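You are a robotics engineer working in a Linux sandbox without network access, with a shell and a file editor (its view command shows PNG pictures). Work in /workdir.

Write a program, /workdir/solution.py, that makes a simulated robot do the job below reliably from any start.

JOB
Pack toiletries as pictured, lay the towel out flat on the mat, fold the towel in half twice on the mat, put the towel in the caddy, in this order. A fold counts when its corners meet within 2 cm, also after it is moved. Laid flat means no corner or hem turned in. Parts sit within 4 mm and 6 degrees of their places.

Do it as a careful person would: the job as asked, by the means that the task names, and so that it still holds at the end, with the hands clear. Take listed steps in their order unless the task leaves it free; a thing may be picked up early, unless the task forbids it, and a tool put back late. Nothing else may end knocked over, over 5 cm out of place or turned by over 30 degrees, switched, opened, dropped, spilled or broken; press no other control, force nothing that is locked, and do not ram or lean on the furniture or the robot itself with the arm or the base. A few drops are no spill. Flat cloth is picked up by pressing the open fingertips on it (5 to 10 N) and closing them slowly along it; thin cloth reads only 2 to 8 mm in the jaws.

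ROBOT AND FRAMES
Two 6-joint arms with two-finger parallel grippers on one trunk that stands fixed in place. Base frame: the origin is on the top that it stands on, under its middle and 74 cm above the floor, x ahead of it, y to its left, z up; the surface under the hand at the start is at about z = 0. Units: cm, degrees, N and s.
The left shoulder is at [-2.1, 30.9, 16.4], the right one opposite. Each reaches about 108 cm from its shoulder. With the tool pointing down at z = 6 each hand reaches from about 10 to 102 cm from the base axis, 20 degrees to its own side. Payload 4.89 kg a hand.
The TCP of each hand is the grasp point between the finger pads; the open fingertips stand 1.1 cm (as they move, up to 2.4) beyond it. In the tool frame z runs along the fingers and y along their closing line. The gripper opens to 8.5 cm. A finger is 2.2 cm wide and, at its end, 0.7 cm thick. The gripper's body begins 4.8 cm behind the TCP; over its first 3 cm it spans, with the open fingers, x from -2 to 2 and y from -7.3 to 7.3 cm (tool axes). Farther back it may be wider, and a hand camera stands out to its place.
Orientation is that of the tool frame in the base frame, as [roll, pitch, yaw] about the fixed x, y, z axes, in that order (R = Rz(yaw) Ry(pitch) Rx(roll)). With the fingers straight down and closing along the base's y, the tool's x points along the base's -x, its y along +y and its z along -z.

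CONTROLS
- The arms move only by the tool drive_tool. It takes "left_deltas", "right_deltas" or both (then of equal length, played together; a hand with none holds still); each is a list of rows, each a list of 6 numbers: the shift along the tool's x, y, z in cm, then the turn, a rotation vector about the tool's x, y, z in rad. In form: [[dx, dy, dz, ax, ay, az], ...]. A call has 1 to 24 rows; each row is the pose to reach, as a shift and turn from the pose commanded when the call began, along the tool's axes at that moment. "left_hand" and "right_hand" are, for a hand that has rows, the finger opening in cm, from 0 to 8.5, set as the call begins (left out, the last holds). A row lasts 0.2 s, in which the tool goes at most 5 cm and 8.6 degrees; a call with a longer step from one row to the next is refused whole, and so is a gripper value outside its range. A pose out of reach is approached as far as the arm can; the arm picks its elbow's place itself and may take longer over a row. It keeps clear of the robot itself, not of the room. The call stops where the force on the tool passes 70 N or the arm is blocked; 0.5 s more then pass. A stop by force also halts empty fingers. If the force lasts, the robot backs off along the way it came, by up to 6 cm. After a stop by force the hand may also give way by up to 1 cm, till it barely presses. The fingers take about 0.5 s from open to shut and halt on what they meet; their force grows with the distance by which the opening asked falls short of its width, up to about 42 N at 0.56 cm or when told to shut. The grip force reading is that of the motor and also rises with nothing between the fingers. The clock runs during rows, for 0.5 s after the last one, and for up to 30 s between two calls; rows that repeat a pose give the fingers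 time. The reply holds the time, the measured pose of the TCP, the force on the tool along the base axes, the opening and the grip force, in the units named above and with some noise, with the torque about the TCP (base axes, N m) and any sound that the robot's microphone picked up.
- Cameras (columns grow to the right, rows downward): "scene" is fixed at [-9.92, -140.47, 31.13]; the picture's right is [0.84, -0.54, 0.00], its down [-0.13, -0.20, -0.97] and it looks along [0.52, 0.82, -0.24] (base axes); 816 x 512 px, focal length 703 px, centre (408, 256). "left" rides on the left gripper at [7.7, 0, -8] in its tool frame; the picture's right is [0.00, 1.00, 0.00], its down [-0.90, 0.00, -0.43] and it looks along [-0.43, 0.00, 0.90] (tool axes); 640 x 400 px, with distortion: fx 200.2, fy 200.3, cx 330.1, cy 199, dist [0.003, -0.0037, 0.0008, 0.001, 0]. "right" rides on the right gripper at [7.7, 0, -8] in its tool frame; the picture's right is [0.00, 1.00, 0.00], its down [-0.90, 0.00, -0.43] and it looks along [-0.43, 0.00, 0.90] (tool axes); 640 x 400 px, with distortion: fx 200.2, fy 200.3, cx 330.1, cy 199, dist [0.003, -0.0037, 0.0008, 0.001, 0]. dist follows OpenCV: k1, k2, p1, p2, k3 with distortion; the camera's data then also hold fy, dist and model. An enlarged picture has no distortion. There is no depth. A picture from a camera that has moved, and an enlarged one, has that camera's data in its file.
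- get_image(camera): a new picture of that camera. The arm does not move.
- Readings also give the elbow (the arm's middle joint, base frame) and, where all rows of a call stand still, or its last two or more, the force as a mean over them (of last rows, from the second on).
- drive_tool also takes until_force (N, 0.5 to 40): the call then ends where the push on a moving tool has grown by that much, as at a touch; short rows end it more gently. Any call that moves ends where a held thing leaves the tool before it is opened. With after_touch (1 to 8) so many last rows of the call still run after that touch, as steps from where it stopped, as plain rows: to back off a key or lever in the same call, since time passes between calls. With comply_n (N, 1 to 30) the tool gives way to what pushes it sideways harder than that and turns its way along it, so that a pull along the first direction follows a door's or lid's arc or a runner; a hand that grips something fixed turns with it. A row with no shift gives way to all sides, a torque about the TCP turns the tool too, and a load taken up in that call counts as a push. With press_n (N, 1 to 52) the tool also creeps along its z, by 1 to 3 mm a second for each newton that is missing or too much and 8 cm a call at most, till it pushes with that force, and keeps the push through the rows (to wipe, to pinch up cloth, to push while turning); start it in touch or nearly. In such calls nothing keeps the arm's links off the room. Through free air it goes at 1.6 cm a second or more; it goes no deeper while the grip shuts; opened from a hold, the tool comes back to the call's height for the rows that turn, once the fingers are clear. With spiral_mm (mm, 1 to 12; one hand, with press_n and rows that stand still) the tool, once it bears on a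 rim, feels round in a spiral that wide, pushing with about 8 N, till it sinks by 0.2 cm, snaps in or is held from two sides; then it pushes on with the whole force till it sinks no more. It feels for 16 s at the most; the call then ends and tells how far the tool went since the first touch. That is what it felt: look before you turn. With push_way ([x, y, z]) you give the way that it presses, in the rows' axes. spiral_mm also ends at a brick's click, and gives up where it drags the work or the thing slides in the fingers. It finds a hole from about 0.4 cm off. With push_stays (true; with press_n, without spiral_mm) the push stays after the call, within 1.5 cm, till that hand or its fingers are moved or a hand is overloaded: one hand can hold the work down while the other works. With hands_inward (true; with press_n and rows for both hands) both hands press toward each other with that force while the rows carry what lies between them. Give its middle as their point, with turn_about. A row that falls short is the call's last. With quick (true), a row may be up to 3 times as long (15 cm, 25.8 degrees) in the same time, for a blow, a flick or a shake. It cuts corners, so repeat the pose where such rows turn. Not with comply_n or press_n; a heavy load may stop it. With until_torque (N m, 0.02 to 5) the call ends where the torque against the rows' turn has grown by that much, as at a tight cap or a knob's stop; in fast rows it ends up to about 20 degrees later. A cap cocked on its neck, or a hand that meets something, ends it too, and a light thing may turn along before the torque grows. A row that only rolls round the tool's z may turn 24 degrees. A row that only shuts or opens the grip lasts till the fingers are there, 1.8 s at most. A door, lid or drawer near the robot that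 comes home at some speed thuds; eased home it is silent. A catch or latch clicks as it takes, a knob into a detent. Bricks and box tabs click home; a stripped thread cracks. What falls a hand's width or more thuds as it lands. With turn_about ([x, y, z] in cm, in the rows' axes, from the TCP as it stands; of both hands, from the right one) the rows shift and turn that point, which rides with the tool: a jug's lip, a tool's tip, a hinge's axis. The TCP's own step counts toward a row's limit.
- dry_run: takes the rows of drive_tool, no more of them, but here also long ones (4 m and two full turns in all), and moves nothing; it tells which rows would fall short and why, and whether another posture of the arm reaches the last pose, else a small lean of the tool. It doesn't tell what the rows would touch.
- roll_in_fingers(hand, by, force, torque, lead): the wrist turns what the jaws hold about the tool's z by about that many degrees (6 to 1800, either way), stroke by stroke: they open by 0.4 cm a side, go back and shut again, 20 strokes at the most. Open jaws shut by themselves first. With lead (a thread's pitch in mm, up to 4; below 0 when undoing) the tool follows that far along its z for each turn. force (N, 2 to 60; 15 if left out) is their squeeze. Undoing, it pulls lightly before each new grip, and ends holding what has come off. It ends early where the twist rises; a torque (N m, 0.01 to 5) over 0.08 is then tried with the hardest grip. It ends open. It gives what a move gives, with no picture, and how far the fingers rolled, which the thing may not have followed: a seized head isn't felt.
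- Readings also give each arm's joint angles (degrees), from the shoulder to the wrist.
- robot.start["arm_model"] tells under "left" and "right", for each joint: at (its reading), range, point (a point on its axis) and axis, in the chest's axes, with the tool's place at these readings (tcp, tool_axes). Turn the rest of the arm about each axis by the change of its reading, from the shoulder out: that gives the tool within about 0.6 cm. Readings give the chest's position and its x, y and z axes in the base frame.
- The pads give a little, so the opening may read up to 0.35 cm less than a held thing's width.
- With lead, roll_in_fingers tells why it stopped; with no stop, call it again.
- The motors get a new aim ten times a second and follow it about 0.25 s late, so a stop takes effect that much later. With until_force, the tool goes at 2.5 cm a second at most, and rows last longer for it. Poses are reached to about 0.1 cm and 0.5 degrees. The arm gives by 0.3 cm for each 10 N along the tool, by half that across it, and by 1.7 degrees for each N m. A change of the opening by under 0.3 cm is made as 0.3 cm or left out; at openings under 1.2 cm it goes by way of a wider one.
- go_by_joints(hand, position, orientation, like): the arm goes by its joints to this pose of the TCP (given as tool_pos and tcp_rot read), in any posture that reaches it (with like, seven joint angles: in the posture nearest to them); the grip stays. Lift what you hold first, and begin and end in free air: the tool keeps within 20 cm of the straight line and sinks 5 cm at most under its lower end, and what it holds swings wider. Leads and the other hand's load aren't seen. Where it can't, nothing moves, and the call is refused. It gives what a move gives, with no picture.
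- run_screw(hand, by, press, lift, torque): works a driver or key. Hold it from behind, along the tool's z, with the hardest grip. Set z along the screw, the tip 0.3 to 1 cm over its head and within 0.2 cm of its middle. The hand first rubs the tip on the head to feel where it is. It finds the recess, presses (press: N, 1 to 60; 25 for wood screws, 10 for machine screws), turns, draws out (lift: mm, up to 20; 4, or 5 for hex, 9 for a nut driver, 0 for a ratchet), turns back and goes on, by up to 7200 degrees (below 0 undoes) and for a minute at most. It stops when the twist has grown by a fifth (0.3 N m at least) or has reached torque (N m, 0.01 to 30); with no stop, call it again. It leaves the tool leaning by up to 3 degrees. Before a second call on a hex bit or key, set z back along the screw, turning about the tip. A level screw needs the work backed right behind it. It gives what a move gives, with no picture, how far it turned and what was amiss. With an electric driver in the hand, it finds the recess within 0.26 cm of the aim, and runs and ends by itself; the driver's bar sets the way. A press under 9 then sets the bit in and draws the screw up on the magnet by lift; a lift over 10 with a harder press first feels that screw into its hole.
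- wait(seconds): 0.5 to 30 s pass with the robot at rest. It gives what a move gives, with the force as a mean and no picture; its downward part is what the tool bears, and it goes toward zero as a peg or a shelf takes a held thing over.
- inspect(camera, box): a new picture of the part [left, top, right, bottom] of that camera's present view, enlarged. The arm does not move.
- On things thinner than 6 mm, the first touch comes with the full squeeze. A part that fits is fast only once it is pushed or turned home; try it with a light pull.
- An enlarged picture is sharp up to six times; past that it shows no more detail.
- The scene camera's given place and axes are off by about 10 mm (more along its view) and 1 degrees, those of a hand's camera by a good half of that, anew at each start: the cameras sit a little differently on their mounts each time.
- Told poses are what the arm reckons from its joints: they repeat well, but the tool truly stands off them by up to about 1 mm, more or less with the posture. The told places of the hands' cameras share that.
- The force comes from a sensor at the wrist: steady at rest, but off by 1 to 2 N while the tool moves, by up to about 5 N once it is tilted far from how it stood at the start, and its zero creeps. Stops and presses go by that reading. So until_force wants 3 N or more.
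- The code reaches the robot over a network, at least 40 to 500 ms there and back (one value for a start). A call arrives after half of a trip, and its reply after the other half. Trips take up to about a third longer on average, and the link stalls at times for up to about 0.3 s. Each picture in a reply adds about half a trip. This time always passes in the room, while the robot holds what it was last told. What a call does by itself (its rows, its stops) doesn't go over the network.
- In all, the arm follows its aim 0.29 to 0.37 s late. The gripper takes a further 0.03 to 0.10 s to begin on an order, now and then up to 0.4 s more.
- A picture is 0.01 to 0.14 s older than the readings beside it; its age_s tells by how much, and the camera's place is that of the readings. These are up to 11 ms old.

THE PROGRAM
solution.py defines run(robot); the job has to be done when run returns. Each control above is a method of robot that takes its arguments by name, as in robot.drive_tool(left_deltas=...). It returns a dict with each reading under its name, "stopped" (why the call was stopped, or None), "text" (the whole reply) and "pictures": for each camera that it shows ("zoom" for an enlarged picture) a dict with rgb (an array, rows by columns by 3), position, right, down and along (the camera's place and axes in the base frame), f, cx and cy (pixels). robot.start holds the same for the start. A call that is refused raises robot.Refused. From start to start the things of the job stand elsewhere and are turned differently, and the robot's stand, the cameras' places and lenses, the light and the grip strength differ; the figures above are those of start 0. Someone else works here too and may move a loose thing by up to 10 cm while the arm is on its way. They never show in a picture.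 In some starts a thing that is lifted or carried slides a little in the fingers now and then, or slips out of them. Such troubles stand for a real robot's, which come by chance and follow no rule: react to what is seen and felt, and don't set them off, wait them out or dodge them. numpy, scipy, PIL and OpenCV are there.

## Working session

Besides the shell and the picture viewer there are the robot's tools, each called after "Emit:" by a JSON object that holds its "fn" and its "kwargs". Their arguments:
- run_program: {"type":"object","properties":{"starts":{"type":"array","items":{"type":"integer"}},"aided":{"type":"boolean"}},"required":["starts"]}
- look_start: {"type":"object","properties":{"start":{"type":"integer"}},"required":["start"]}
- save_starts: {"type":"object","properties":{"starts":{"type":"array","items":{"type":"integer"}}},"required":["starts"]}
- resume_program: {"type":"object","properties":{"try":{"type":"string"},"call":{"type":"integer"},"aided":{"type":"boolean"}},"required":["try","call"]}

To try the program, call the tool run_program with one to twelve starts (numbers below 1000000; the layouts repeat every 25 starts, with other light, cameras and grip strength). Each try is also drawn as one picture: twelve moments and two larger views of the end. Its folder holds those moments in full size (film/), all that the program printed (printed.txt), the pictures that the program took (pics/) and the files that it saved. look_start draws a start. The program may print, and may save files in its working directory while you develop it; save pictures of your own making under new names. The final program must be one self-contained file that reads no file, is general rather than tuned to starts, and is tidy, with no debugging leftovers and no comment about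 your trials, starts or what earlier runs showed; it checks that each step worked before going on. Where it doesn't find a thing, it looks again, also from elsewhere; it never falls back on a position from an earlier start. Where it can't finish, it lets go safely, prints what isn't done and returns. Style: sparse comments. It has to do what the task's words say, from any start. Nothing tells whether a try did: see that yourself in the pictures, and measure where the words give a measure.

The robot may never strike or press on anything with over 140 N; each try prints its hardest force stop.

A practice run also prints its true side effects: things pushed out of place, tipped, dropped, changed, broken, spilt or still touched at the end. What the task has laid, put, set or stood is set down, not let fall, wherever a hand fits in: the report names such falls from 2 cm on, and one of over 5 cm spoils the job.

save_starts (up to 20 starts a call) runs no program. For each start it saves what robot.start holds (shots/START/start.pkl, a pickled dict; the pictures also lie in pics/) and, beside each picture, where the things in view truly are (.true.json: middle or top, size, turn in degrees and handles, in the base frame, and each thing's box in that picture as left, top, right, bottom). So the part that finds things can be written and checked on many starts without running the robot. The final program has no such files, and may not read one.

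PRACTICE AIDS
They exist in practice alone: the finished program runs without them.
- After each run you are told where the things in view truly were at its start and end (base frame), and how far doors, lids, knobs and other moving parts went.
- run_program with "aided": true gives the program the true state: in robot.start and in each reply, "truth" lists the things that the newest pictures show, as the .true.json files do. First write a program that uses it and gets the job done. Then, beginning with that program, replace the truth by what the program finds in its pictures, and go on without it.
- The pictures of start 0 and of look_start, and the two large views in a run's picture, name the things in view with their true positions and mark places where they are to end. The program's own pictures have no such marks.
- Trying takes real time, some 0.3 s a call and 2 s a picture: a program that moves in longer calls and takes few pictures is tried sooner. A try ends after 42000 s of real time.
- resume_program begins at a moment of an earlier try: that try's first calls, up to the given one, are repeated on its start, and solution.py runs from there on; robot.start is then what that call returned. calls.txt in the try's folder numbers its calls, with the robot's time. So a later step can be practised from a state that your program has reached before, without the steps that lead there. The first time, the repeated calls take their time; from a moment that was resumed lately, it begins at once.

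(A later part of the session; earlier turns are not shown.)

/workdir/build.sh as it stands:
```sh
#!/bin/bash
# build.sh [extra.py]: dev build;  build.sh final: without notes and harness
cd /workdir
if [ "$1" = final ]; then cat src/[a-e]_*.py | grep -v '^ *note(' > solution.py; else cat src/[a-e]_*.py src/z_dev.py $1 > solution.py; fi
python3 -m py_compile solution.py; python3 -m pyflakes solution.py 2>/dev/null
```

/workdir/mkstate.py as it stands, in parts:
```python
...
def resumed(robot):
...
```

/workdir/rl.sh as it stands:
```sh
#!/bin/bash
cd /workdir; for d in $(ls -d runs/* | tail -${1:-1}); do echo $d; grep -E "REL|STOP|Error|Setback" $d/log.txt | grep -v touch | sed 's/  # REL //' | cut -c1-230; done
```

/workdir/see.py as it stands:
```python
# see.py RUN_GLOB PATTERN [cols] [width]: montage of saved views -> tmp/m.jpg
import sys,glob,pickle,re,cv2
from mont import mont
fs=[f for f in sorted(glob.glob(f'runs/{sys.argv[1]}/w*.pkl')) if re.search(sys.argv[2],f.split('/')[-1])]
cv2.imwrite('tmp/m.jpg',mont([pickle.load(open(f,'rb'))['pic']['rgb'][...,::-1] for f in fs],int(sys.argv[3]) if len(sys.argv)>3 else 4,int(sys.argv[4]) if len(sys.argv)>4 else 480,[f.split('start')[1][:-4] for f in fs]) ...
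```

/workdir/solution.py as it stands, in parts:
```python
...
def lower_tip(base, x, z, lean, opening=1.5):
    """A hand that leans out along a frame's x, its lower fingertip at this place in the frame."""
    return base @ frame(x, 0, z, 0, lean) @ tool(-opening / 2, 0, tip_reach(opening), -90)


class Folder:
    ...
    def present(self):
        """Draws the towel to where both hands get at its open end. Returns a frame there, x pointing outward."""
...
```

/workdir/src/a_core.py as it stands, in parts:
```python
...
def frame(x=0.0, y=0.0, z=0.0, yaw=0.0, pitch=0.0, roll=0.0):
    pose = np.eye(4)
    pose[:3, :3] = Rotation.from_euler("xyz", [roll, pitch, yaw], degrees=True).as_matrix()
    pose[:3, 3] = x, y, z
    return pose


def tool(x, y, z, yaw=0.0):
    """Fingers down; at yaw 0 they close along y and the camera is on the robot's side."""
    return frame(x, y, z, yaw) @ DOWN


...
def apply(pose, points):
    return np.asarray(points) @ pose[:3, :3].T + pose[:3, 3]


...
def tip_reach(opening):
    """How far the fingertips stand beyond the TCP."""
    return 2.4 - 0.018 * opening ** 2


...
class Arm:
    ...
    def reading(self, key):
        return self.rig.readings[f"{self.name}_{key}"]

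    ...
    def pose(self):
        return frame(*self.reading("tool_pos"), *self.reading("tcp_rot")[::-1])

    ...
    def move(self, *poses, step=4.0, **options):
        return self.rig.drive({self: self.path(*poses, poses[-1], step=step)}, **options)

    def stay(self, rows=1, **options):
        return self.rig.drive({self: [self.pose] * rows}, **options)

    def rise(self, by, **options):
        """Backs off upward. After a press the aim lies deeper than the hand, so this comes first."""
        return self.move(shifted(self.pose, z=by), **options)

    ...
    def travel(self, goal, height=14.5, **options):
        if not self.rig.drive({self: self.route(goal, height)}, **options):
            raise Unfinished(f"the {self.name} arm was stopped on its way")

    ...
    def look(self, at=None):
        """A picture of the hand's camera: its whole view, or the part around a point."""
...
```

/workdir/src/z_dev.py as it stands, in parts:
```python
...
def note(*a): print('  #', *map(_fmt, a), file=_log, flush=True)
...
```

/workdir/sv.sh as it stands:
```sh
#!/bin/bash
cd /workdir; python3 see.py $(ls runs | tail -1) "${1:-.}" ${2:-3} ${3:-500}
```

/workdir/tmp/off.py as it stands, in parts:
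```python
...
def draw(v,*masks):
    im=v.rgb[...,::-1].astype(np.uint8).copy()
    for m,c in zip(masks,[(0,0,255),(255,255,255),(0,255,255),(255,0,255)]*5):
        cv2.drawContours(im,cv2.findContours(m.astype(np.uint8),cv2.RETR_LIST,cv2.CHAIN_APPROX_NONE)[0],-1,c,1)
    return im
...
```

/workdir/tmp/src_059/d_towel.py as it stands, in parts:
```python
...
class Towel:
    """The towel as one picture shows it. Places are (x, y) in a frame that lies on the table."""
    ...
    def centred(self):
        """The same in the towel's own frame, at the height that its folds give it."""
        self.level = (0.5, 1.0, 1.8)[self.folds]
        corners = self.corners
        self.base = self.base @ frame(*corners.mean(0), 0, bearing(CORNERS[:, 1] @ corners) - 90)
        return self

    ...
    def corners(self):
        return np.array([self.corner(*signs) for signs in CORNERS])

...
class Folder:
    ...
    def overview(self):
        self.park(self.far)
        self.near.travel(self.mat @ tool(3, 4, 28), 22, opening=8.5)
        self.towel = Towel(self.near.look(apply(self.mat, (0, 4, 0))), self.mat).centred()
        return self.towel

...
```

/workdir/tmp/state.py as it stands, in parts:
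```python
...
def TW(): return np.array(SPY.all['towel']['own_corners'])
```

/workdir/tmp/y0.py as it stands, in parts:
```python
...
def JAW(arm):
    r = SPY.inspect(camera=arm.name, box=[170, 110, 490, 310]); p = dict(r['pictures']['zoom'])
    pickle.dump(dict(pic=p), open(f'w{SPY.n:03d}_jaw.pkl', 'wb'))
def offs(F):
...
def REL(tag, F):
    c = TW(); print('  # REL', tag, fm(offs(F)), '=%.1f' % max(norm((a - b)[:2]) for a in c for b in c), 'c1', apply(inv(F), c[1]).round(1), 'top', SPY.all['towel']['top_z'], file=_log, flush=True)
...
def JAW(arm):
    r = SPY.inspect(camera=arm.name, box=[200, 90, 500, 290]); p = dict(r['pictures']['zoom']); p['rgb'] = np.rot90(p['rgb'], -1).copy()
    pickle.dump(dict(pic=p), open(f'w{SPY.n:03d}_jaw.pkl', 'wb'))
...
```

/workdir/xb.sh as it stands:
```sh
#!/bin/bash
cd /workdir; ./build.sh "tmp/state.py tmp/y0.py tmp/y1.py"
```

Emit:
{"fn": "resume_program", "kwargs": {"try": "060_start120", "call": 186, "aided": true}}

```text
start 120: the program ran to its end; ended at 476 s after 49 calls; force stops 0; side effects: none; picture: runs/068_start120/film.png
truly, at the start (base frame, cm): caddy middle [26.9, -92.2, 1.6], turned -95.0 degrees; soap dish middle [31.5, -68.5, 1.3], turned -90.0 degrees; pink soap middle [40.0, -68.5, 1.6], turned -85.0 degrees; travel shampoo middle [46.0, -76.6, 5.1], turned 0.0 degrees; soap dish lid middle [48.3, -68.5, 1.5], turned -90.0 degrees; shampoo cap middle [35.0, -76.6, 1.3], turned 90.0 degrees; towel middle [32.4, -21.6, 0.4], its own corners [[18.9, 1.6, 0.6], [17.9, -42.5, 0.4], [45.4, -44.2, 0.4], [46.3, -0.2, 0.3]], 100% lying open; mat top [38.5, -33.0, 0.2], turned -90.0 degrees; caddy top [22.2, -91.8, 0.4], turned -95.0 degrees; mosquito trap middle [47.0, 4.5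, 6.8], turned -90.0 degrees; emergency lantern middle [47.3, 16.4, 7.5], turned -90.0 degrees; green lead middle [32.0, 13.8, 0.2]; white toiletry tray middle [40.0, -71.0, 0.6], turned -90.0 degrees; yellow lead middle [22.5, 10.3, 0.2]; wifi router middle [48.1, 27.8, 7.3], turned -90.0 degrees
truly, at the end (base frame, cm): caddy middle [26.8, -92.3, 1.6], turned -95.0 degrees; travel shampoo middle [38.9, -99.2, 5.1], turned -95.0 degrees; soap dish lid middle [39.8, -89.6, 2.6], turned -96.0 degrees; shampoo cap middle [38.9, -99.2, 9.5], turned 85.0 degrees; towel middle [36.1, -35.4, 2.7], its own corners [[43.1, -43.6, 0.9], [41.8, -37.9, 0.4], [39.1, -43.8, 0.7], [44.2, -41.7, 0.4]], 19% lying open; mat top [38.5, -33.0, 0.2], turned -90.0 degrees; caddy top [22.2, -91.9, 0.4], turned -95.0 degrees; mosquito trap middle [47.0, 4.5, 6.8], turned -90.0 degrees; green lead middle [32.0, 13.8, 0.2]; emergency lantern middle [47.3, 16.4, 7.5], turned -90.0 degrees; yellow lead middle [22.5, 10.3, 0.2]; white toiletry tray middle [40.0, -71.0, 0.6], turned -90.0 degrees; wifi router middle [48.1, 27.8, 7.3], turned -90.0 degrees; yellow small plug middle [24.7, 24.2, 0.6], turned 0.0 degrees; green small plug middle [34.2, 28.5, 0.5], turned 0.0 degrees; yellow wide plug middle [20.3, 24.2, 0.5], turned 0.0 degrees
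```

```bash
cd /workdir && ./rl.sh 1; ./sv.sh side 3 480
```

```text
runs/068_start120
before (0.1 0.5)(-0.4 -0.5)(0.3 -0.6) =1.1 c1 [20.5 -6.3  0.4] top 3.4
up 5 7 o1.63 z [9.4 5.5 5.6 6.2] (-1.4 -4.2)(0.2 -2.0)(0.2 -2.9) =4.4 c1 [ 4.6 -6.   5.7] top 23.0
13 dev_run r t=412.0 p=[52.46, -35.84, 21.78] r=[136.0, 0.1, -89.3] F=[-1.9, -0.4, -1.8] o=1.59 g=25.6  STOP row 8 (right hand): the arm was blocked (hand on something outside); the commanded pose is now the measured one ['the rig
lean 45 z [8.  5.6 5.3 5.6] (-0.5 -4.9)(0.7 -1.8)(0.7 -2.4) =4.9 c1 [ 2.6 -5.1  5.8] top 22.9
15 dev_run r t=413.1 p=[52.48, -35.89, 21.5] r=[136.3, 0.2, -89.9] F=[-2.6, -0.8, -1.2] o=1.59 g=26.3  STOP row 2 (right hand): the arm was blocked (hand on something outside); the commanded pose is now the measured one ['the righ
a (-0.5 -5.0)(0.6 -1.8)(0.6 -2.5) =5.0 c1 [ 2.4 -5.2  5.6] top 22.7
b (-2.1 -3.0)(-1.2 -0.6)(0.0 -4.0) =4.0 c1 [-4.2 -5.9  0.6] top 12.0
back (-2.1 -3.4)(-1.3 -0.5)(-0.2 -3.9) =4.0 c1 [-4.4 -5.9  0.6] top 5.5
before (-1.4 -3.7)(-1.2 -0.7)(0.5 -3.9) =4.0 c1 [12.6 -5.4  0.4] top 5.5
up 5 7 o1.96 z [12.9 11.8 13.6 11. ] (-0.3 -2.8)(-0.6 -1.8)(0.7 -1.3) =2.8 c1 [ 8.3 -5.8 12. ] top 24.6
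31 dev_run r t=439.5 p=[51.31, -35.87, 21.59] r=[136.2, 0.3, -89.4] F=[-2.4, -0.5, -1.4] o=1.92 g=26.5  STOP row 7 (right hand): the arm was blocked (hand on something outside); the commanded pose is now the measured one ['the rig
lean 45 z [10.5  8.4 11.4  9.1] (-1.1 -7.2)(-2.0 -5.5)(-1.2 -4.1) =7.3 c1 [ 1.3 -2.8  8.6] top 23.5
32 dev_run r t=442.4 p=[51.28, -35.96, 16.01] r=[136.2, -0.2, -89.9] F=[-2.4, -0.4, -2.1] o=1.92 g=26.5  STOP row 8 (right hand): the arm was blocked (hand on something outside); the commanded pose is now the measured one ['the ri
a (-1.1 -7.2)(-2.0 -5.5)(-1.2 -4.2) =7.3 c1 [ 1.2 -2.9  3. ] top 17.9
b (-3.7 -4.0)(-3.9 1.5)(-1.4 -3.9) =6.0 c1 [-1.5 -3.   0.6] top 9.6
back (-3.6 -0.8)(-4.0 1.5)(-1.7 -2.1) =4.3 c1 [-1.3 -3.4  0.7] top 6.7
before (-3.6 -0.7)(-4.0 1.6)(-1.7 -2.1) =4.3 c1 [14.  -3.2  0.5] top 6.7
up 5 7 o2.33 z [14.4 11.4 15.6 12.1] (-4.6 -1.5)(-4.9 -0.5)(-2.6 -1.0) =4.9 c1 [ 6.8 -2.8 11.6] top 25.2
44 dev_run r t=466.4 p=[52.21, -35.84, 21.63] r=[135.2, 0.1, -90.2] F=[-2.9, -0.7, -2.2] o=2.18 g=28.0  STOP row 8 (right hand): the arm was blocked (hand on something outside); the commanded pose is now the measured one ['the rig
lean 65 z [13.2 11.2 15.2 11.5] (-5.0 -2.7)(-5.5 -1.5)(-3.3 -1.6) =5.7 c1 [ 2.8 -2.2 11.4] top 24.5
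45 dev_run r t=467.3 p=[52.04, -35.87, 21.79] r=[134.7, -0.2, -90.4] F=[-2.5, -0.8, -2.1] o=2.18 g=28.6  STOP row 2 (right hand): the arm was blocked (hand on something outside); the commanded pose is now the measured one ['the ri
a (-5.0 -2.7)(-5.4 -1.6)(-3.3 -1.5) =5.7 c1 [ 2.5 -2.3 11.7] top 24.7
46 dev_run r t=468.4 p=[51.72, -35.82, 20.82] r=[133.8, 0.1, -90.3] F=[-2.5, -1.0, -1.6] o=2.18 g=28.6  STOP row 3 (right hand): the arm was blocked; the commanded pose is now the measured one ['the right wrist leant on something,
b (-5.0 -2.6)(-5.4 -1.5)(-3.3 -1.5) =5.6 c1 [ 2.2 -2.2 10.7] top 23.7
back (-5.7 -1.3)(-5.9 2.7)(-3.8 -2.4) =6.5 c1 [-4.2 -1.9  0.6] top 7.2
6
```

View /workdir/tmp/m.jpg

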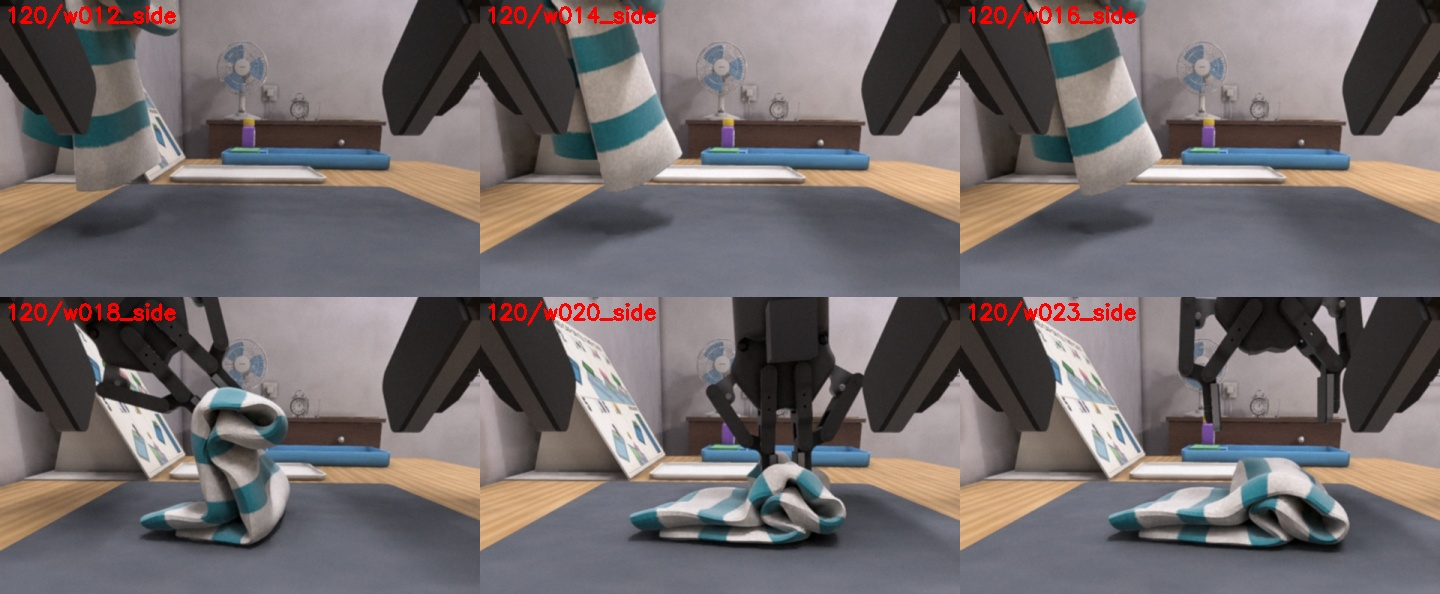

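```bash
cd /workdir; cat > tmp/y1.py <<'E'
def dev_run(robot):
    f = resumed(robot); arm, helper = f.rig.right, f.rig.left; f.overview()
    goal = frame(36, -25, 0, -35) @ frame(-7)
    f.draw({arm: (0, 0)}, goal, 0)
    arm.travel(goal @ tool(3, 0, 20, 0)); t = Towel(arm.look(), goal).centred()
    edge = t.base @ frame(t.corners[2:, 0].mean(), -4); note('REL', t.corners)
    E = edge @ frame(yaw=-90); REL('before', E)
    arm.travel(lower_tip(edge, 3.5, 2, 64, 6.5), 10, opening=6.5)
    Z = 0.82
    arm.move(lower_tip(edge, 1, Z, 64, 6.5)); arm.move(lower_tip(edge, -3, Z, 64, 6.5), step=0.5); JAW(arm); REL('free', E)
    c = apply(inv(edge), TW()[1])[0]
    arm.move(lower_tip(edge, 3.5, Z, 64, 6.5), step=1); 
    k = np.array(SPY.all['towel']['corners']); dx = np.sort(apply(inv(edge), k)[:, 0])[-2:].mean(); note('REL dx', dx)
    edge = edge @ frame(dx)
    for inset, shut in ((4.5, 8), (4.5, 5.5), (3, 5)):
        stops = [edge @ frame(-inset, 0, h, 0, -30) @ tool(0, 0, tip_reach(8)) for h in (6.5, 4, 0.3)]
        helper.travel(stops[0], 10, opening=8); helper.move(stops[1]); helper.move(stops[2], step=0.4, until_force=3.5)
        helper.stay(2, opening=shut, press_n=6)
        arm.move(lower_tip(edge, 1, Z, 64, 6.5)); shut < 8 and JAW(arm)
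        arm.move(lower_tip(edge, -2.5, Z, 64, 6.5), step=0.5); JAW(arm); REL(f'in {inset} {shut}', E)
        arm.move(lower_tip(edge, 3.5, Z, 64, 6.5), step=1)
        helper.stay(2, opening=8, press_n=5); helper.rise(4); REL('back', E)
E
./xb.sh
```

```text
(no output)
```

Emit:
{"fn": "resume_program", "kwargs": {"try": "060_start120", "call": 186, "aided": true}}

```text
start 120: the program ran to its end; ended at 460 s after 47 calls; force stops 0; side effects: none; picture: runs/069_start120/film.png
truly, at the start (base frame, cm): caddy middle [26.9, -92.2, 1.6], turned -95.0 degrees; soap dish middle [31.5, -68.5, 1.3], turned -90.0 degrees; pink soap middle [40.0, -68.5, 1.6], turned -85.0 degrees; travel shampoo middle [46.0, -76.6, 5.1], turned 0.0 degrees; soap dish lid middle [48.3, -68.5, 1.5], turned -90.0 degrees; shampoo cap middle [35.0, -76.6, 1.3], turned 90.0 degrees; towel middle [32.4, -21.6, 0.4], its own corners [[18.9, 1.6, 0.6], [17.9, -42.5, 0.4], [45.4, -44.2, 0.4], [46.3, -0.2, 0.3]], 100% lying open; mat top [38.5, -33.0, 0.2], turned -90.0 degrees; caddy top [22.2, -91.8, 0.4], turned -95.0 degrees; mosquito trap middle [47.0, 4.5, 6.8], turned -90.0 degrees; emergency lantern middle [47.3, 16.4, 7.5], turned -90.0 degrees; green lead middle [32.0, 13.8, 0.2]; white toiletry tray middle [40.0, -71.0, 0.6], turned -90.0 degrees; yellow lead middle [22.5, 10.3, 0.2]; wifi router middle [48.1, 27.8, 7.3], turned -90.0 degrees
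truly, at the end (base frame, cm): caddy middle [26.8, -92.3, 1.6], turned -95.0 degrees; travel shampoo middle [38.9, -99.2, 5.1], turned -95.0 degrees; soap dish lid middle [39.8, -89.6, 2.6], turned -96.0 degrees; shampoo cap middle [38.9, -99.2, 9.5], turned 85.0 degrees; towel middle [29.0, -20.0, 1.4], its own corners [[17.9, -23.3, 2.2], [17.6, -23.6, 0.4], [16.9, -23.8, 1.0], [17.5, -24.2, 1.6]], 27% lying open; mat top [38.5, -33.0, 0.2], turned -90.0 degrees; caddy top [22.2, -91.9, 0.4], turned -95.0 degrees; mosquito trap middle [47.0, 4.5, 6.8], turned -90.0 degrees; yellow lead middle [22.5, 10.3, 0.2]; green lead middle [32.0, 13.8, 0.2]; white toiletry tray middle [40.0, -71.0, 0.6], turned -90.0 degrees
```

```bash
cd /workdir && ./rl.sh 1; ./sv.sh jaw 6 280
```

```text
runs/069_start120
[[ -7.03  10.92] [ -6.65 -10.12] [  6.65 -10.78] [  7.03   9.99]]
before (0.1 0.6)(-0.4 -0.5)(0.3 -0.5) =1.2 c1 [  6.  -13.3   0.4] top 3.4
free (0.1 0.6)(-0.4 -0.4)(0.2 -0.6) =1.2 c1 [  5.1 -15.5   0.4] top 3.5
dx -1.73
in 4.5 8 (0.1 0.6)(-0.4 -0.4)(0.3 -0.5) =1.1 c1 [  5.2 -15.4   0.4] top 4.5
back (0.1 0.6)(-0.4 -0.4)(0.2 -0.6) =1.2 c1 [  5.1 -15.5   0.4] top 3.4
in 4.5 5.5 (-0.0 0.2)(-0.3 -0.6)(0.5 -0.7) =1.0 c1 [  5.5 -14.5   0.4] top 5.1
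back (0.2 0.5)(-0.4 -0.4)(0.2 -0.5) =1.1 c1 [  5.3 -15.6   0.4] top 3.4
in 3 5 (-0.1 0.3)(-0.3 -0.6)(0.3 -0.5) =0.9 c1 [  5.9 -14.6   0.4] top 4.3
back (0.1 0.4)(-0.5 -0.6)(0.3 -0.5) =1.1 c1 [  5.4 -15.7   0.4] top 3.5
6
```

View /workdir/tmp/m.jpg

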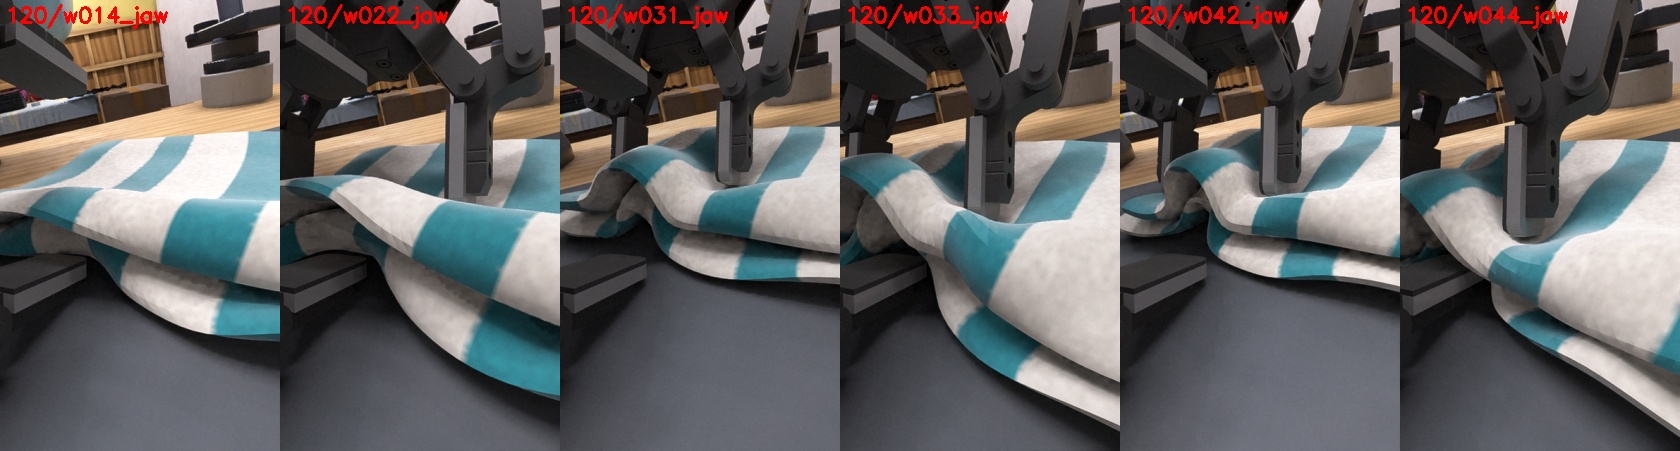

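```bash
cd /workdir; cat >> tmp/y0.py <<'E'
def FRONT(arm, end, tag=''):
    r = SPY.inspect(camera=arm.name, box=[200, 0, 520, 200]); p = dict(r['pictures']['zoom'])
    g = np.stack(np.meshgrid([0.], np.arange(-8, 8, 1 / 32), np.arange(6.5, -2, -1 / 32), indexing='ij'), -1)[0].transpose(1, 0, 2)
    d = apply(end, g) - p['position']; z = d @ p['along']
    u, v = p['cx'] + p['f'] * (d @ p['right']) / z, p['cy'] + p['f'] * (d @ p['down']) / z
    im = cv2.remap(p['rgb'], u.astype('f4'), v.astype('f4'), cv2.INTER_LINEAR)
    cv2.rectangle(im, (256 - 35, int(32 * (6.5 - .85))), (256 + 35, int(32 * 6.3)), (255, 0, 0), 1)
    cv2.putText(im, tag, (5, 262), 0, .7, (255, 255, 0), 2); p['rgb'] = im
    pickle.dump(dict(pic=p), open(f'w{SPY.n:03d}_front.pkl', 'wb'))
E
cat > tmp/y1.py <<'E'
def dev_run(robot):
    f = resumed(robot); arm, helper = f.rig.right, f.rig.left; f.overview()
    end = f.present(); REL('before', end)
    arm.travel(lower_tip(end @ frame(y=-7.7), 5, 1, 66, 3), 10, opening=3)
    for k, (inset, side, shuts) in enumerate(((2.7, 0, (7, 6, 5)), (3.7, 0, (7, 6, 5)), (3, 1.2, (7, 6, 5)), (3, -1.2, (7, 6, 5)))):
        P = lambda h, o=8.5: end @ frame(-inset, side, h, 0, -30) @ tool(0, 0, tip_reach(o))
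        if k == 0: helper.travel(P(6.5), 20, opening=8.5)
        helper.move(P(6), P(4.5)); helper.move(P(0.1), step=0.4, until_force=3.5)
        for shut in shuts:
            helper.stay(2, opening=shut, press_n=6); FRONT(arm, end, f'{inset} {side} {shut}')
        helper.stay(2, opening=8.5, press_n=5); helper.rise(4); REL('back', end)
E
./xb.sh
```

```text
(no output)
```

Emit:
{"fn": "resume_program", "kwargs": {"try": "060_start120", "call": 186, "aided": true}}

```text
start 120: the program ran to its end; ended at 459 s after 53 calls; force stops 0; side effects: none; picture: runs/070_start120/film.png
truly, at the start (base frame, cm): caddy middle [26.9, -92.2, 1.6], turned -95.0 degrees; soap dish middle [31.5, -68.5, 1.3], turned -90.0 degrees; pink soap middle [40.0, -68.5, 1.6], turned -85.0 degrees; travel shampoo middle [46.0, -76.6, 5.1], turned 0.0 degrees; soap dish lid middle [48.3, -68.5, 1.5], turned -90.0 degrees; shampoo cap middle [35.0, -76.6, 1.3], turned 90.0 degrees; towel middle [32.4, -21.6, 0.4], its own corners [[18.9, 1.6, 0.6], [17.9, -42.5, 0.4], [45.4, -44.2, 0.4], [46.3, -0.2, 0.3]], 100% lying open; mat top [38.5, -33.0, 0.2], turned -90.0 degrees; caddy top [22.2, -91.8, 0.4], turned -95.0 degrees; mosquito trap middle [47.0, 4.5, 6.8], turned -90.0 degrees; emergency lantern middle [47.3, 16.4, 7.5], turned -90.0 degrees; green lead middle [32.0, 13.8, 0.2]; white toiletry tray middle [40.0, -71.0, 0.6], turned -90.0 degrees; yellow lead middle [22.5, 10.3, 0.2]; wifi router middle [48.1, 27.8, 7.3], turned -90.0 degrees
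truly, at the end (base frame, cm): caddy middle [26.8, -92.3, 1.6], turned -95.0 degrees; travel shampoo middle [38.9, -99.2, 5.1], turned -95.0 degrees; soap dish lid middle [39.8, -89.6, 2.6], turned -96.0 degrees; shampoo cap middle [38.9, -99.2, 9.5], turned 85.0 degrees; towel middle [26.7, -18.7, 1.3], its own corners [[30.6, -29.3, 2.2], [30.9, -29.6, 0.4], [31.1, -30.3, 1.0], [31.6, -29.8, 1.6]], 27% lying open; mat top [38.5, -33.0, 0.2], turned -90.0 degrees; caddy top [22.2, -91.9, 0.4], turned -95.0 degrees; mosquito trap middle [47.0, 4.5, 6.8], turned -90.0 degrees; yellow lead middle [22.5, 10.3, 0.2]; white toiletry tray middle [40.0, -71.0, 0.6], turned -90.0 degrees; green lead middle [32.0, 13.8, 0.2]; emergency lantern middle [47.3, 16.4, 7.5], turned -90.0 degrees
```

```bash
cd /workdir && ./rl.sh 1; ./sv.sh front 3 480
```

```text
runs/070_start120
before (0.2 0.6)(-0.4 -0.4)(0.3 -0.6) =1.3 c1 [-0.8 -6.7  0.4] top 3.3
back (0.0 0.5)(-0.4 -0.4)(0.2 -0.7) =1.2 c1 [-0.9 -6.5  0.4] top 3.3
back (0.0 0.5)(-0.4 -0.6)(0.2 -0.6) =1.2 c1 [-1.  -6.5  0.4] top 3.3
back (0.1 0.5)(-0.4 -0.5)(0.2 -0.7) =1.2 c1 [-1.1 -6.7  0.4] top 3.3
back (0.1 0.4)(-0.4 -0.6)(0.2 -0.7) =1.1 c1 [-1.1 -6.6  0.4] top 3.3
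12
```

View /workdir/tmp/m.jpg

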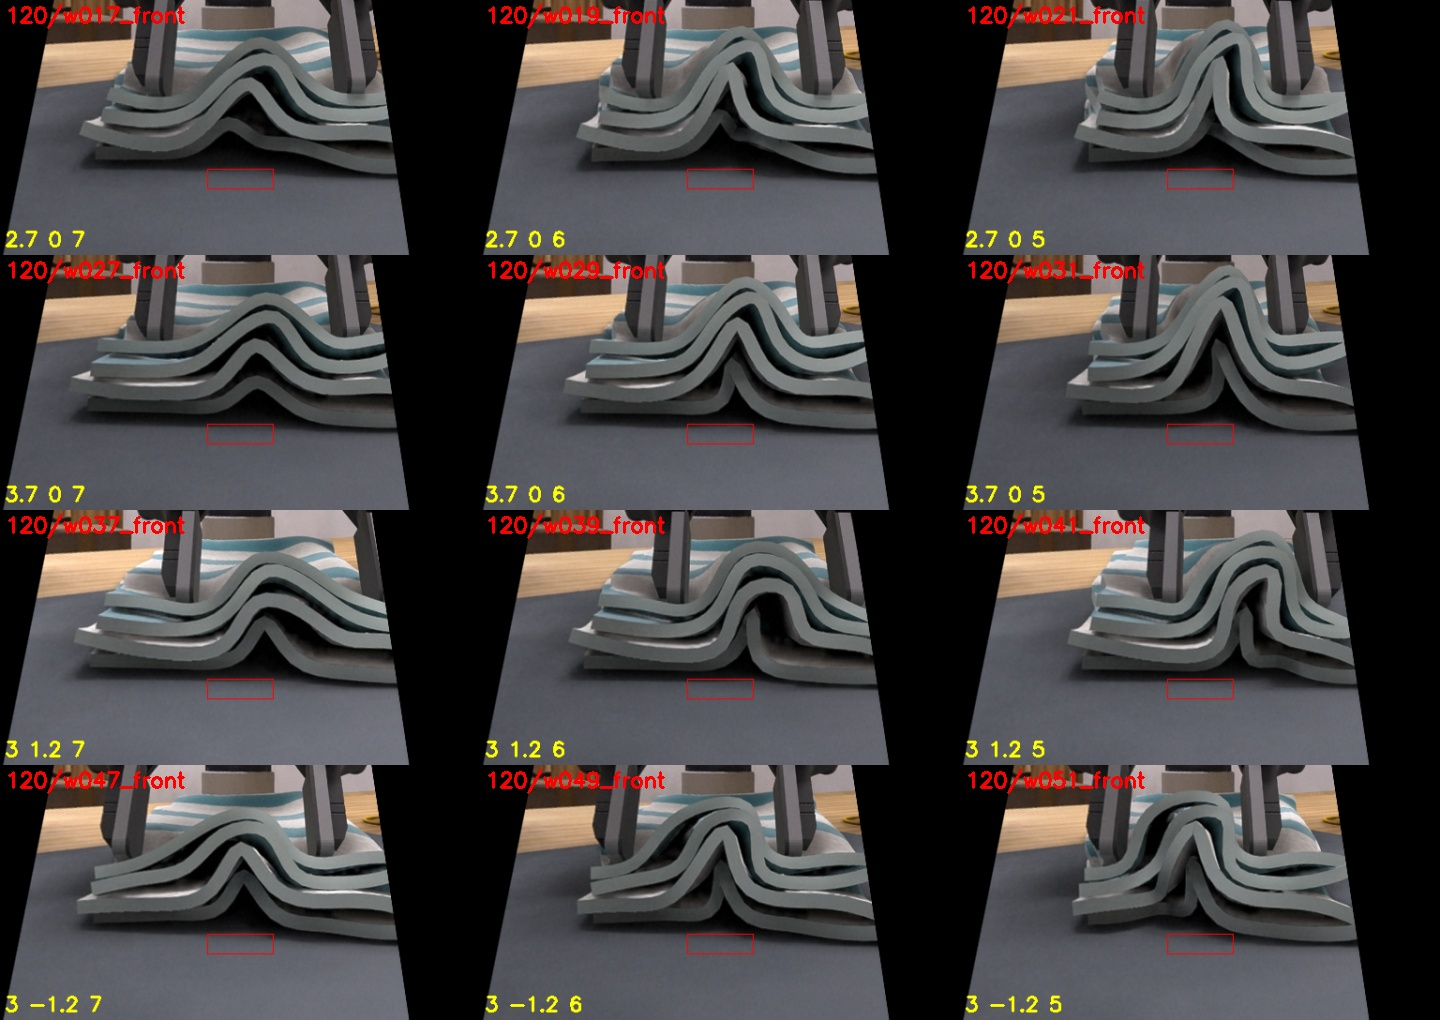

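```bash
cd /workdir; cat >> tmp/y0.py <<'E'
def JAW(arm, tag=''):
    r = SPY.inspect(camera=arm.name, box=[260, 150, 452, 270]); p = dict(r['pictures']['zoom']); p['rgb'] = np.rot90(p['rgb'], -1).copy()
    cv2.putText(p['rgb'], tag, (5, p['rgb'].shape[0] - 12), 0, 1.3, (255, 255, 0), 3)
    pickle.dump(dict(pic=p), open(f'w{SPY.n:03d}_jaw.pkl', 'wb'))
E
cat > tmp/y1.py <<'E'
def dev_run(robot):
    f = resumed(robot); arm, helper = f.rig.right, f.rig.left; f.overview()
    end = f.present(); REL('before', end)
    arm.travel(lower_tip(end, 3, 1.5, 64, 6), 10, opening=6)
    arm.move(lower_tip(end, 3, 0, 64, 6), step=0.2, until_force=3)
    tip = apply(arm.pose, (0, 3 * np.sign(-arm.pose[2, 1]), tip_reach(6))); note('REL touch', tip, arm.reading('contact_force')); Z = tip[2] + 0.12
    arm.move(lower_tip(end, 3, 1.5, 64, 6))
    for k, (inset, side, yaw) in enumerate(((4.5, 0.3, 0), (4.5, -0.5, 0), (4.5, 1.1, 0), (4.5, -1.3, 0), (4.5, 1.9, 0), (4.5, -0.6, -30), (4.5, 1.2, 30), (4.5, 0.3, 30))):
        P = lambda h, o=8.5: end @ frame(-inset, 0, h, 0, -30) @ tool(0, 0, tip_reach(o))
        if k == 0: helper.travel(P(6.5), 20, opening=8.5)
        helper.move(P(6), P(4.5)); helper.move(P(0.1), step=0.4, until_force=3.5)
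        helper.stay(2, opening=7, press_n=6)
        T = lambda x, z=Z, o=6, lean=64: lower_tip(end @ frame(x, side, 0, yaw), 0, z, lean, o)
        arm.move(T(1)); arm.move(T(-3.3), step=0.5); JAW(arm, f'{side} {yaw}')
        for o in (4, 2.5, 0): arm.move(T(-3.3, 1.2, max(o, 1.5), 55), opening=o)
        REL(f'{side} {yaw} o{arm.opening}', end)
        for o in (3, 6): arm.move(T(-3.3, 1.4, o, 55), opening=o)
        arm.move(T(-3.3, 1.0)); arm.move(T(3, 1.0), step=0.7)
        helper.stay(2, opening=8.5, press_n=5); helper.rise(4)
    REL('back', end)
E
./xb.sh
```

```text
(no output)
```

Emit:
{"fn": "resume_program", "kwargs": {"try": "060_start120", "call": 186, "aided": true}}

```text
start 120: the program ran to its end; ended at 596 s after 135 calls; force stops 0; side effects: none; picture: runs/071_start120/film.png
truly, at the start (base frame, cm): caddy middle [26.9, -92.2, 1.6], turned -95.0 degrees; soap dish middle [31.5, -68.5, 1.3], turned -90.0 degrees; pink soap middle [40.0, -68.5, 1.6], turned -85.0 degrees; travel shampoo middle [46.0, -76.6, 5.1], turned 0.0 degrees; soap dish lid middle [48.3, -68.5, 1.5], turned -90.0 degrees; shampoo cap middle [35.0, -76.6, 1.3], turned 90.0 degrees; towel middle [32.4, -21.6, 0.4], its own corners [[18.9, 1.6, 0.6], [17.9, -42.5, 0.4], [45.4, -44.2, 0.4], [46.3, -0.2, 0.3]], 100% lying open; mat top [38.5, -33.0, 0.2], turned -90.0 degrees; caddy top [22.2, -91.8, 0.4], turned -95.0 degrees; mosquito trap middle [47.0, 4.5, 6.8], turned -90.0 degrees; emergency lantern middle [47.3, 16.4, 7.5], turned -90.0 degrees; green lead middle [32.0, 13.8, 0.2]; white toiletry tray middle [40.0, -71.0, 0.6], turned -90.0 degrees; yellow lead middle [22.5, 10.3, 0.2]; wifi router middle [48.1, 27.8, 7.3], turned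 -90.0 degrees
truly, at the end (base frame, cm): caddy middle [26.8, -92.3, 1.6], turned -95.0 degrees; travel shampoo middle [38.9, -99.2, 5.1], turned -95.0 degrees; soap dish lid middle [39.8, -89.6, 2.6], turned -96.0 degrees; shampoo cap middle [38.9, -99.2, 9.5], turned 85.0 degrees; towel middle [26.9, -18.7, 1.4], its own corners [[31.6, -29.1, 2.2], [32.3, -28.4, 0.4], [32.1, -30.0, 0.9], [32.5, -29.7, 1.5]], 26% lying open; mat top [38.5, -33.0, 0.2], turned -90.0 degrees; caddy top [22.2, -91.9, 0.4], turned -95.0 degrees; mosquito trap middle [47.0, 4.5, 6.8], turned -90.0 degrees; yellow lead middle [22.5, 10.3, 0.2]; green lead middle [32.0, 13.8, 0.2]; emergency lantern middle [47.3, 16.4, 7.5], turned -90.0 degrees; white toiletry tray middle [40.0, -71.0, 0.6], turned -90.0 degrees
```

```bash
cd /workdir && ./rl.sh 1; grep "REL touch" runs/$(ls runs | tail -1)/log.txt; ./sv.sh jaw 4 300
```

```text
runs/071_start120
before (0.2 0.6)(-0.4 -0.5)(0.3 -0.6) =1.3 c1 [-0.8 -6.7  0.4] top 3.3
0.3 0 o1.04 (-1.1 0.5)(-1.4 -0.9)(-1.0 -0.7) =1.7 c1 [-0.8 -4.2  0.5] top 3.5
-0.5 0 o1.07 (-1.1 0.1)(-1.6 -1.4)(-0.8 -1.2) =2.1 c1 [-1.2 -4.3  0.4] top 3.5
1.1 0 o1.04 (-1.2 0.5)(-1.4 -1.0)(-0.6 -0.7) =1.7 c1 [-0.7 -3.8  0.5] top 3.9
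-1.3 0 o1.0 (-2.8 1.1)(-0.8 -0.4)(-3.1 -0.9) =3.2 c1 [-1.6 -3.1  0.4] top 3.8
1.9 0 o1.07 (-0.8 0.8)(-1.0 -0.6)(-0.7 -0.6) =1.4 c1 [-0.4 -4.4  0.5] top 4.1
-0.6 -30 o0.96 (-2.7 0.4)(-0.7 -1.0)(-2.2 -1.1) =2.7 c1 [-1.3 -2.8  0.5] top 3.8
1.2 30 o1.07 (-1.3 0.4)(-1.4 -1.0)(-1.0 -1.0) =1.7 c1 [-0.6 -3.6  0.4] top 4.0
0.3 30 o1.0 (-1.6 0.3)(-1.6 -1.2)(-1.4 -0.9) =2.0 c1 [-0.6 -3.4  0.7] top 4.2
back (-1.0 0.2)(-1.4 -0.8)(-0.9 -0.9) =1.6 c1 [-0.6 -4.8  0.4] top 3.8
  # REL touch [ 38.04 -26.55   1.  ] [-3.0, 0.1, 0.3]
8
```

View /workdir/tmp/m.jpg

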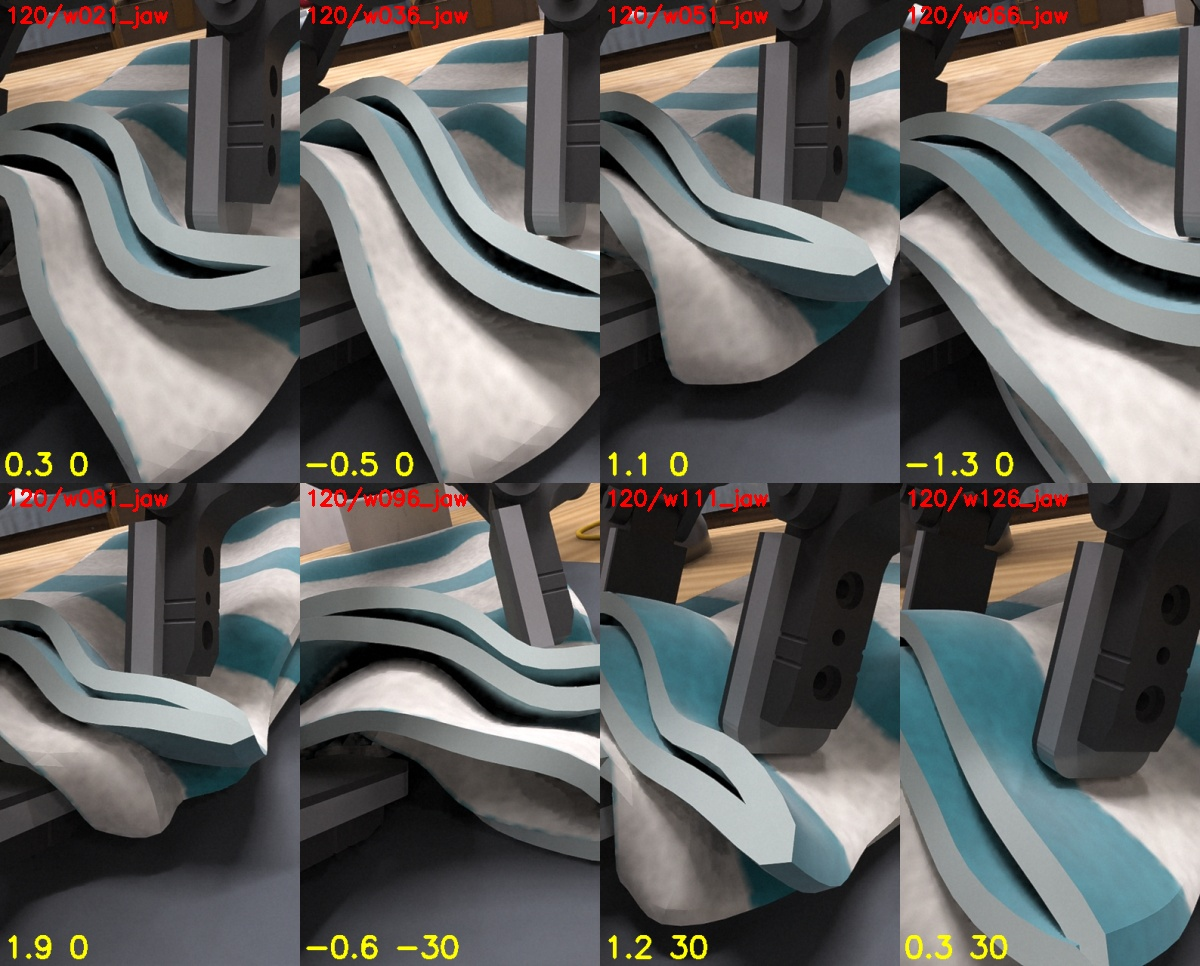

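```bash
cd /workdir && cat >> tmp/y0.py <<'E'
def JAW(arm, tag=''):
    r = SPY.inspect(camera=arm.name, box=[300, 170, 428, 250]); p = dict(r['pictures']['zoom']); p['rgb'] = (255 * (np.rot90(p['rgb'], -1) / 255) ** .6).astype('u1').copy()
    cv2.putText(p['rgb'], tag, (5, p['rgb'].shape[0] - 12), 0, 1.3, (255, 255, 0), 3)
    pickle.dump(dict(pic=p), open(f'w{SPY.n:03d}_jaw.pkl', 'wb'))
E
cat > tmp/y1.py <<'E'
def dev_run(robot):
    f = resumed(robot); arm, helper = f.rig.right, f.rig.left; f.overview()
    end = f.present(); REL('before', end)
    arm.travel(lower_tip(end, 9, 1.5, 64, 6), 10, opening=6); Zs = {}
    for lean in (30, 45, 64):
        arm.move(lower_tip(end, 9, 1.5, lean, 6)); arm.stay(2)
        arm.move(lower_tip(end, 9, 0, lean, 6), step=0.1, until_force=6)
        tip = apply(arm.pose, (0, 3 * np.sign(-arm.pose[2, 1]), tip_reach(6))); note('REL tip', lean, tip, arm.reading('contact_force')); Zs[lean] = tip[2] + 0.12
        arm.rise(1)
    for k, (inset, side, yaw, l0, shut) in enumerate(((4.5, 0.3, 0, 64, 7), (4.5, 0.3, 0, 45, 7), (4.5, 0.3, 0, 45, 7.5), (4.5, -0.6, -30, 64, 7), (6.5, 0.3, 0, 45, 6.5), (4.5, 1, 0, 45, 7))):
        P = lambda h, o=8.5: end @ frame(-inset, 0, h, 0, -30) @ tool(0, 0, tip_reach(o))
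        if k == 0: helper.travel(P(6.5), 20, opening=8.5)
        helper.move(P(6), P(4.5)); helper.move(P(0.1), step=0.4, until_force=3.5)
        helper.stay(2, opening=shut, press_n=6); REL('arch', end)
        T = lambda x, lean=64: lower_tip(end @ frame(x, side, 0, yaw), 0, Zs[lean], lean, 6)
        arm.move(T(1, l0)); arm.move(T(-1, l0), T(-1.6), step=0.3); JAW(arm, f'{side} {yaw} {l0} {shut}')
        arm.move(T(-3.3), step=0.5)
        REL(f'  in {side} {yaw} {l0} {shut}', end)
        arm.move(T(3), step=0.7)
        helper.stay(2, opening=8.5, press_n=5); helper.rise(4)
    REL('back', end)
E
./xb.sh
```

```text
(no output)
```

Emit:
{"fn": "resume_program", "kwargs": {"try": "060_start120", "call": 186, "aided": true}}

```text
start 120: the program ran to its end; ended at 537 s after 85 calls; force stops 0; side effects: none; picture: runs/072_start120/film.png
truly, at the start (base frame, cm): caddy middle [26.9, -92.2, 1.6], turned -95.0 degrees; soap dish middle [31.5, -68.5, 1.3], turned -90.0 degrees; pink soap middle [40.0, -68.5, 1.6], turned -85.0 degrees; travel shampoo middle [46.0, -76.6, 5.1], turned 0.0 degrees; soap dish lid middle [48.3, -68.5, 1.5], turned -90.0 degrees; shampoo cap middle [35.0, -76.6, 1.3], turned 90.0 degrees; towel middle [32.4, -21.6, 0.4], its own corners [[18.9, 1.6, 0.6], [17.9, -42.5, 0.4], [45.4, -44.2, 0.4], [46.3, -0.2, 0.3]], 100% lying open; mat top [38.5, -33.0, 0.2], turned -90.0 degrees; caddy top [22.2, -91.8, 0.4], turned -95.0 degrees; mosquito trap middle [47.0, 4.5, 6.8], turned -90.0 degrees; emergency lantern middle [47.3, 16.4, 7.5], turned -90.0 degrees; green lead middle [32.0, 13.8, 0.2]; white toiletry tray middle [40.0, -71.0, 0.6], turned -90.0 degrees; yellow lead middle [22.5, 10.3,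 0.2]; wifi router middle [48.1, 27.8, 7.3], turned -90.0 degrees
truly, at the end (base frame, cm): caddy middle [26.8, -92.3, 1.6], turned -95.0 degrees; travel shampoo middle [38.9, -99.2, 5.1], turned -95.0 degrees; soap dish lid middle [39.8, -89.6, 2.6], turned -96.0 degrees; shampoo cap middle [38.9, -99.2, 9.5], turned 85.0 degrees; towel middle [26.9, -18.8, 1.3], its own corners [[30.9, -29.5, 2.2], [31.5, -29.2, 0.4], [31.4, -30.5, 1.1], [32.0, -30.0, 1.6]], 27% lying open; caddy top [22.2, -91.9, 0.4], turned -95.0 degrees; mosquito trap middle [47.0, 4.5, 6.8], turned -90.0 degrees; yellow lead middle [22.5, 10.3, 0.2]; green lead middle [32.0, 13.8, 0.2]; emergency lantern middle [47.3, 16.4, 7.5], turned -90.0 degrees
```

```bash
cd /workdir && ./rl.sh 1; ./sv.sh jaw 6 280
```

```text
runs/072_start120
before (0.2 0.6)(-0.4 -0.5)(0.3 -0.6) =1.3 c1 [-0.9 -6.7  0.4] top 3.3
tip 30 [ 43.05 -30.38   0.43] [-1.7, 0.4, 2.7]
tip 45 [ 43.1  -30.38   0.54] [-3.3, 0.8, 1.8]
tip 64 [ 43.01 -30.34   0.92] [-3.4, 0.7, 1.8]
arch (0.2 0.8)(-0.4 -0.5)(0.3 -0.5) =1.4 c1 [-0.6 -5.7  0.5] top 4.5
  in 0.3 0 64 7 (-0.9 0.7)(-1.3 -0.7)(-0.5 -0.5) =1.4 c1 [-0.7 -4.5  0.5] top 4.8
arch (-0.3 0.8)(-1.0 -0.5)(-0.3 -0.6) =1.4 c1 [-0.6 -5.1  0.5] top 4.6
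  in 0.3 0 45 7 (-1.1 0.7)(-1.5 -0.7)(-0.8 -0.6) =1.6 c1 [-0.8 -4.2  0.9] top 4.9
arch (-0.0 0.7)(-0.8 -0.6)(-0.0 -0.6) =1.5 c1 [-0.8 -5.8  0.5] top 3.6
  in 0.3 0 45 7.5 (-0.9 0.7)(-1.4 -0.6)(-0.7 -0.6) =1.5 c1 [-0.8 -4.8  0.5] top 4.7
arch (-0.1 0.7)(-0.7 -0.5)(0.0 -0.7) =1.4 c1 [-0.7 -5.5  0.5] top 4.1
  in -0.6 -30 64 7 (-1.6 0.6)(-1.8 -0.9)(-1.3 -0.6) =2.0 c1 [-0.9 -4.   0.5] top 4.7
arch (-1.5 0.4)(-2.0 -0.8)(-1.3 -0.9) =2.2 c1 [-0.9 -4.3  0.4] top 4.5
  in 0.3 0 45 6.5 (-1.8 0.2)(-1.8 -1.2)(-1.3 -1.2) =2.2 c1 [-1.1 -3.7  0.4] top 5.2
arch (-0.5 0.6)(-0.9 -0.6)(-0.2 -0.8) =1.4 c1 [-0.6 -5.1  0.5] top 4.2
  in 1 0 45 7 (-1.1 0.6)(-1.1 -0.8)(-0.6 -0.8) =1.5 c1 [-0.7 -4.1  0.6] top 4.7
back (-0.6 0.3)(-1.1 -0.7)(-0.4 -0.9) =1.3 c1 [-0.9 -5.8  0.4] top 3.3
6
```

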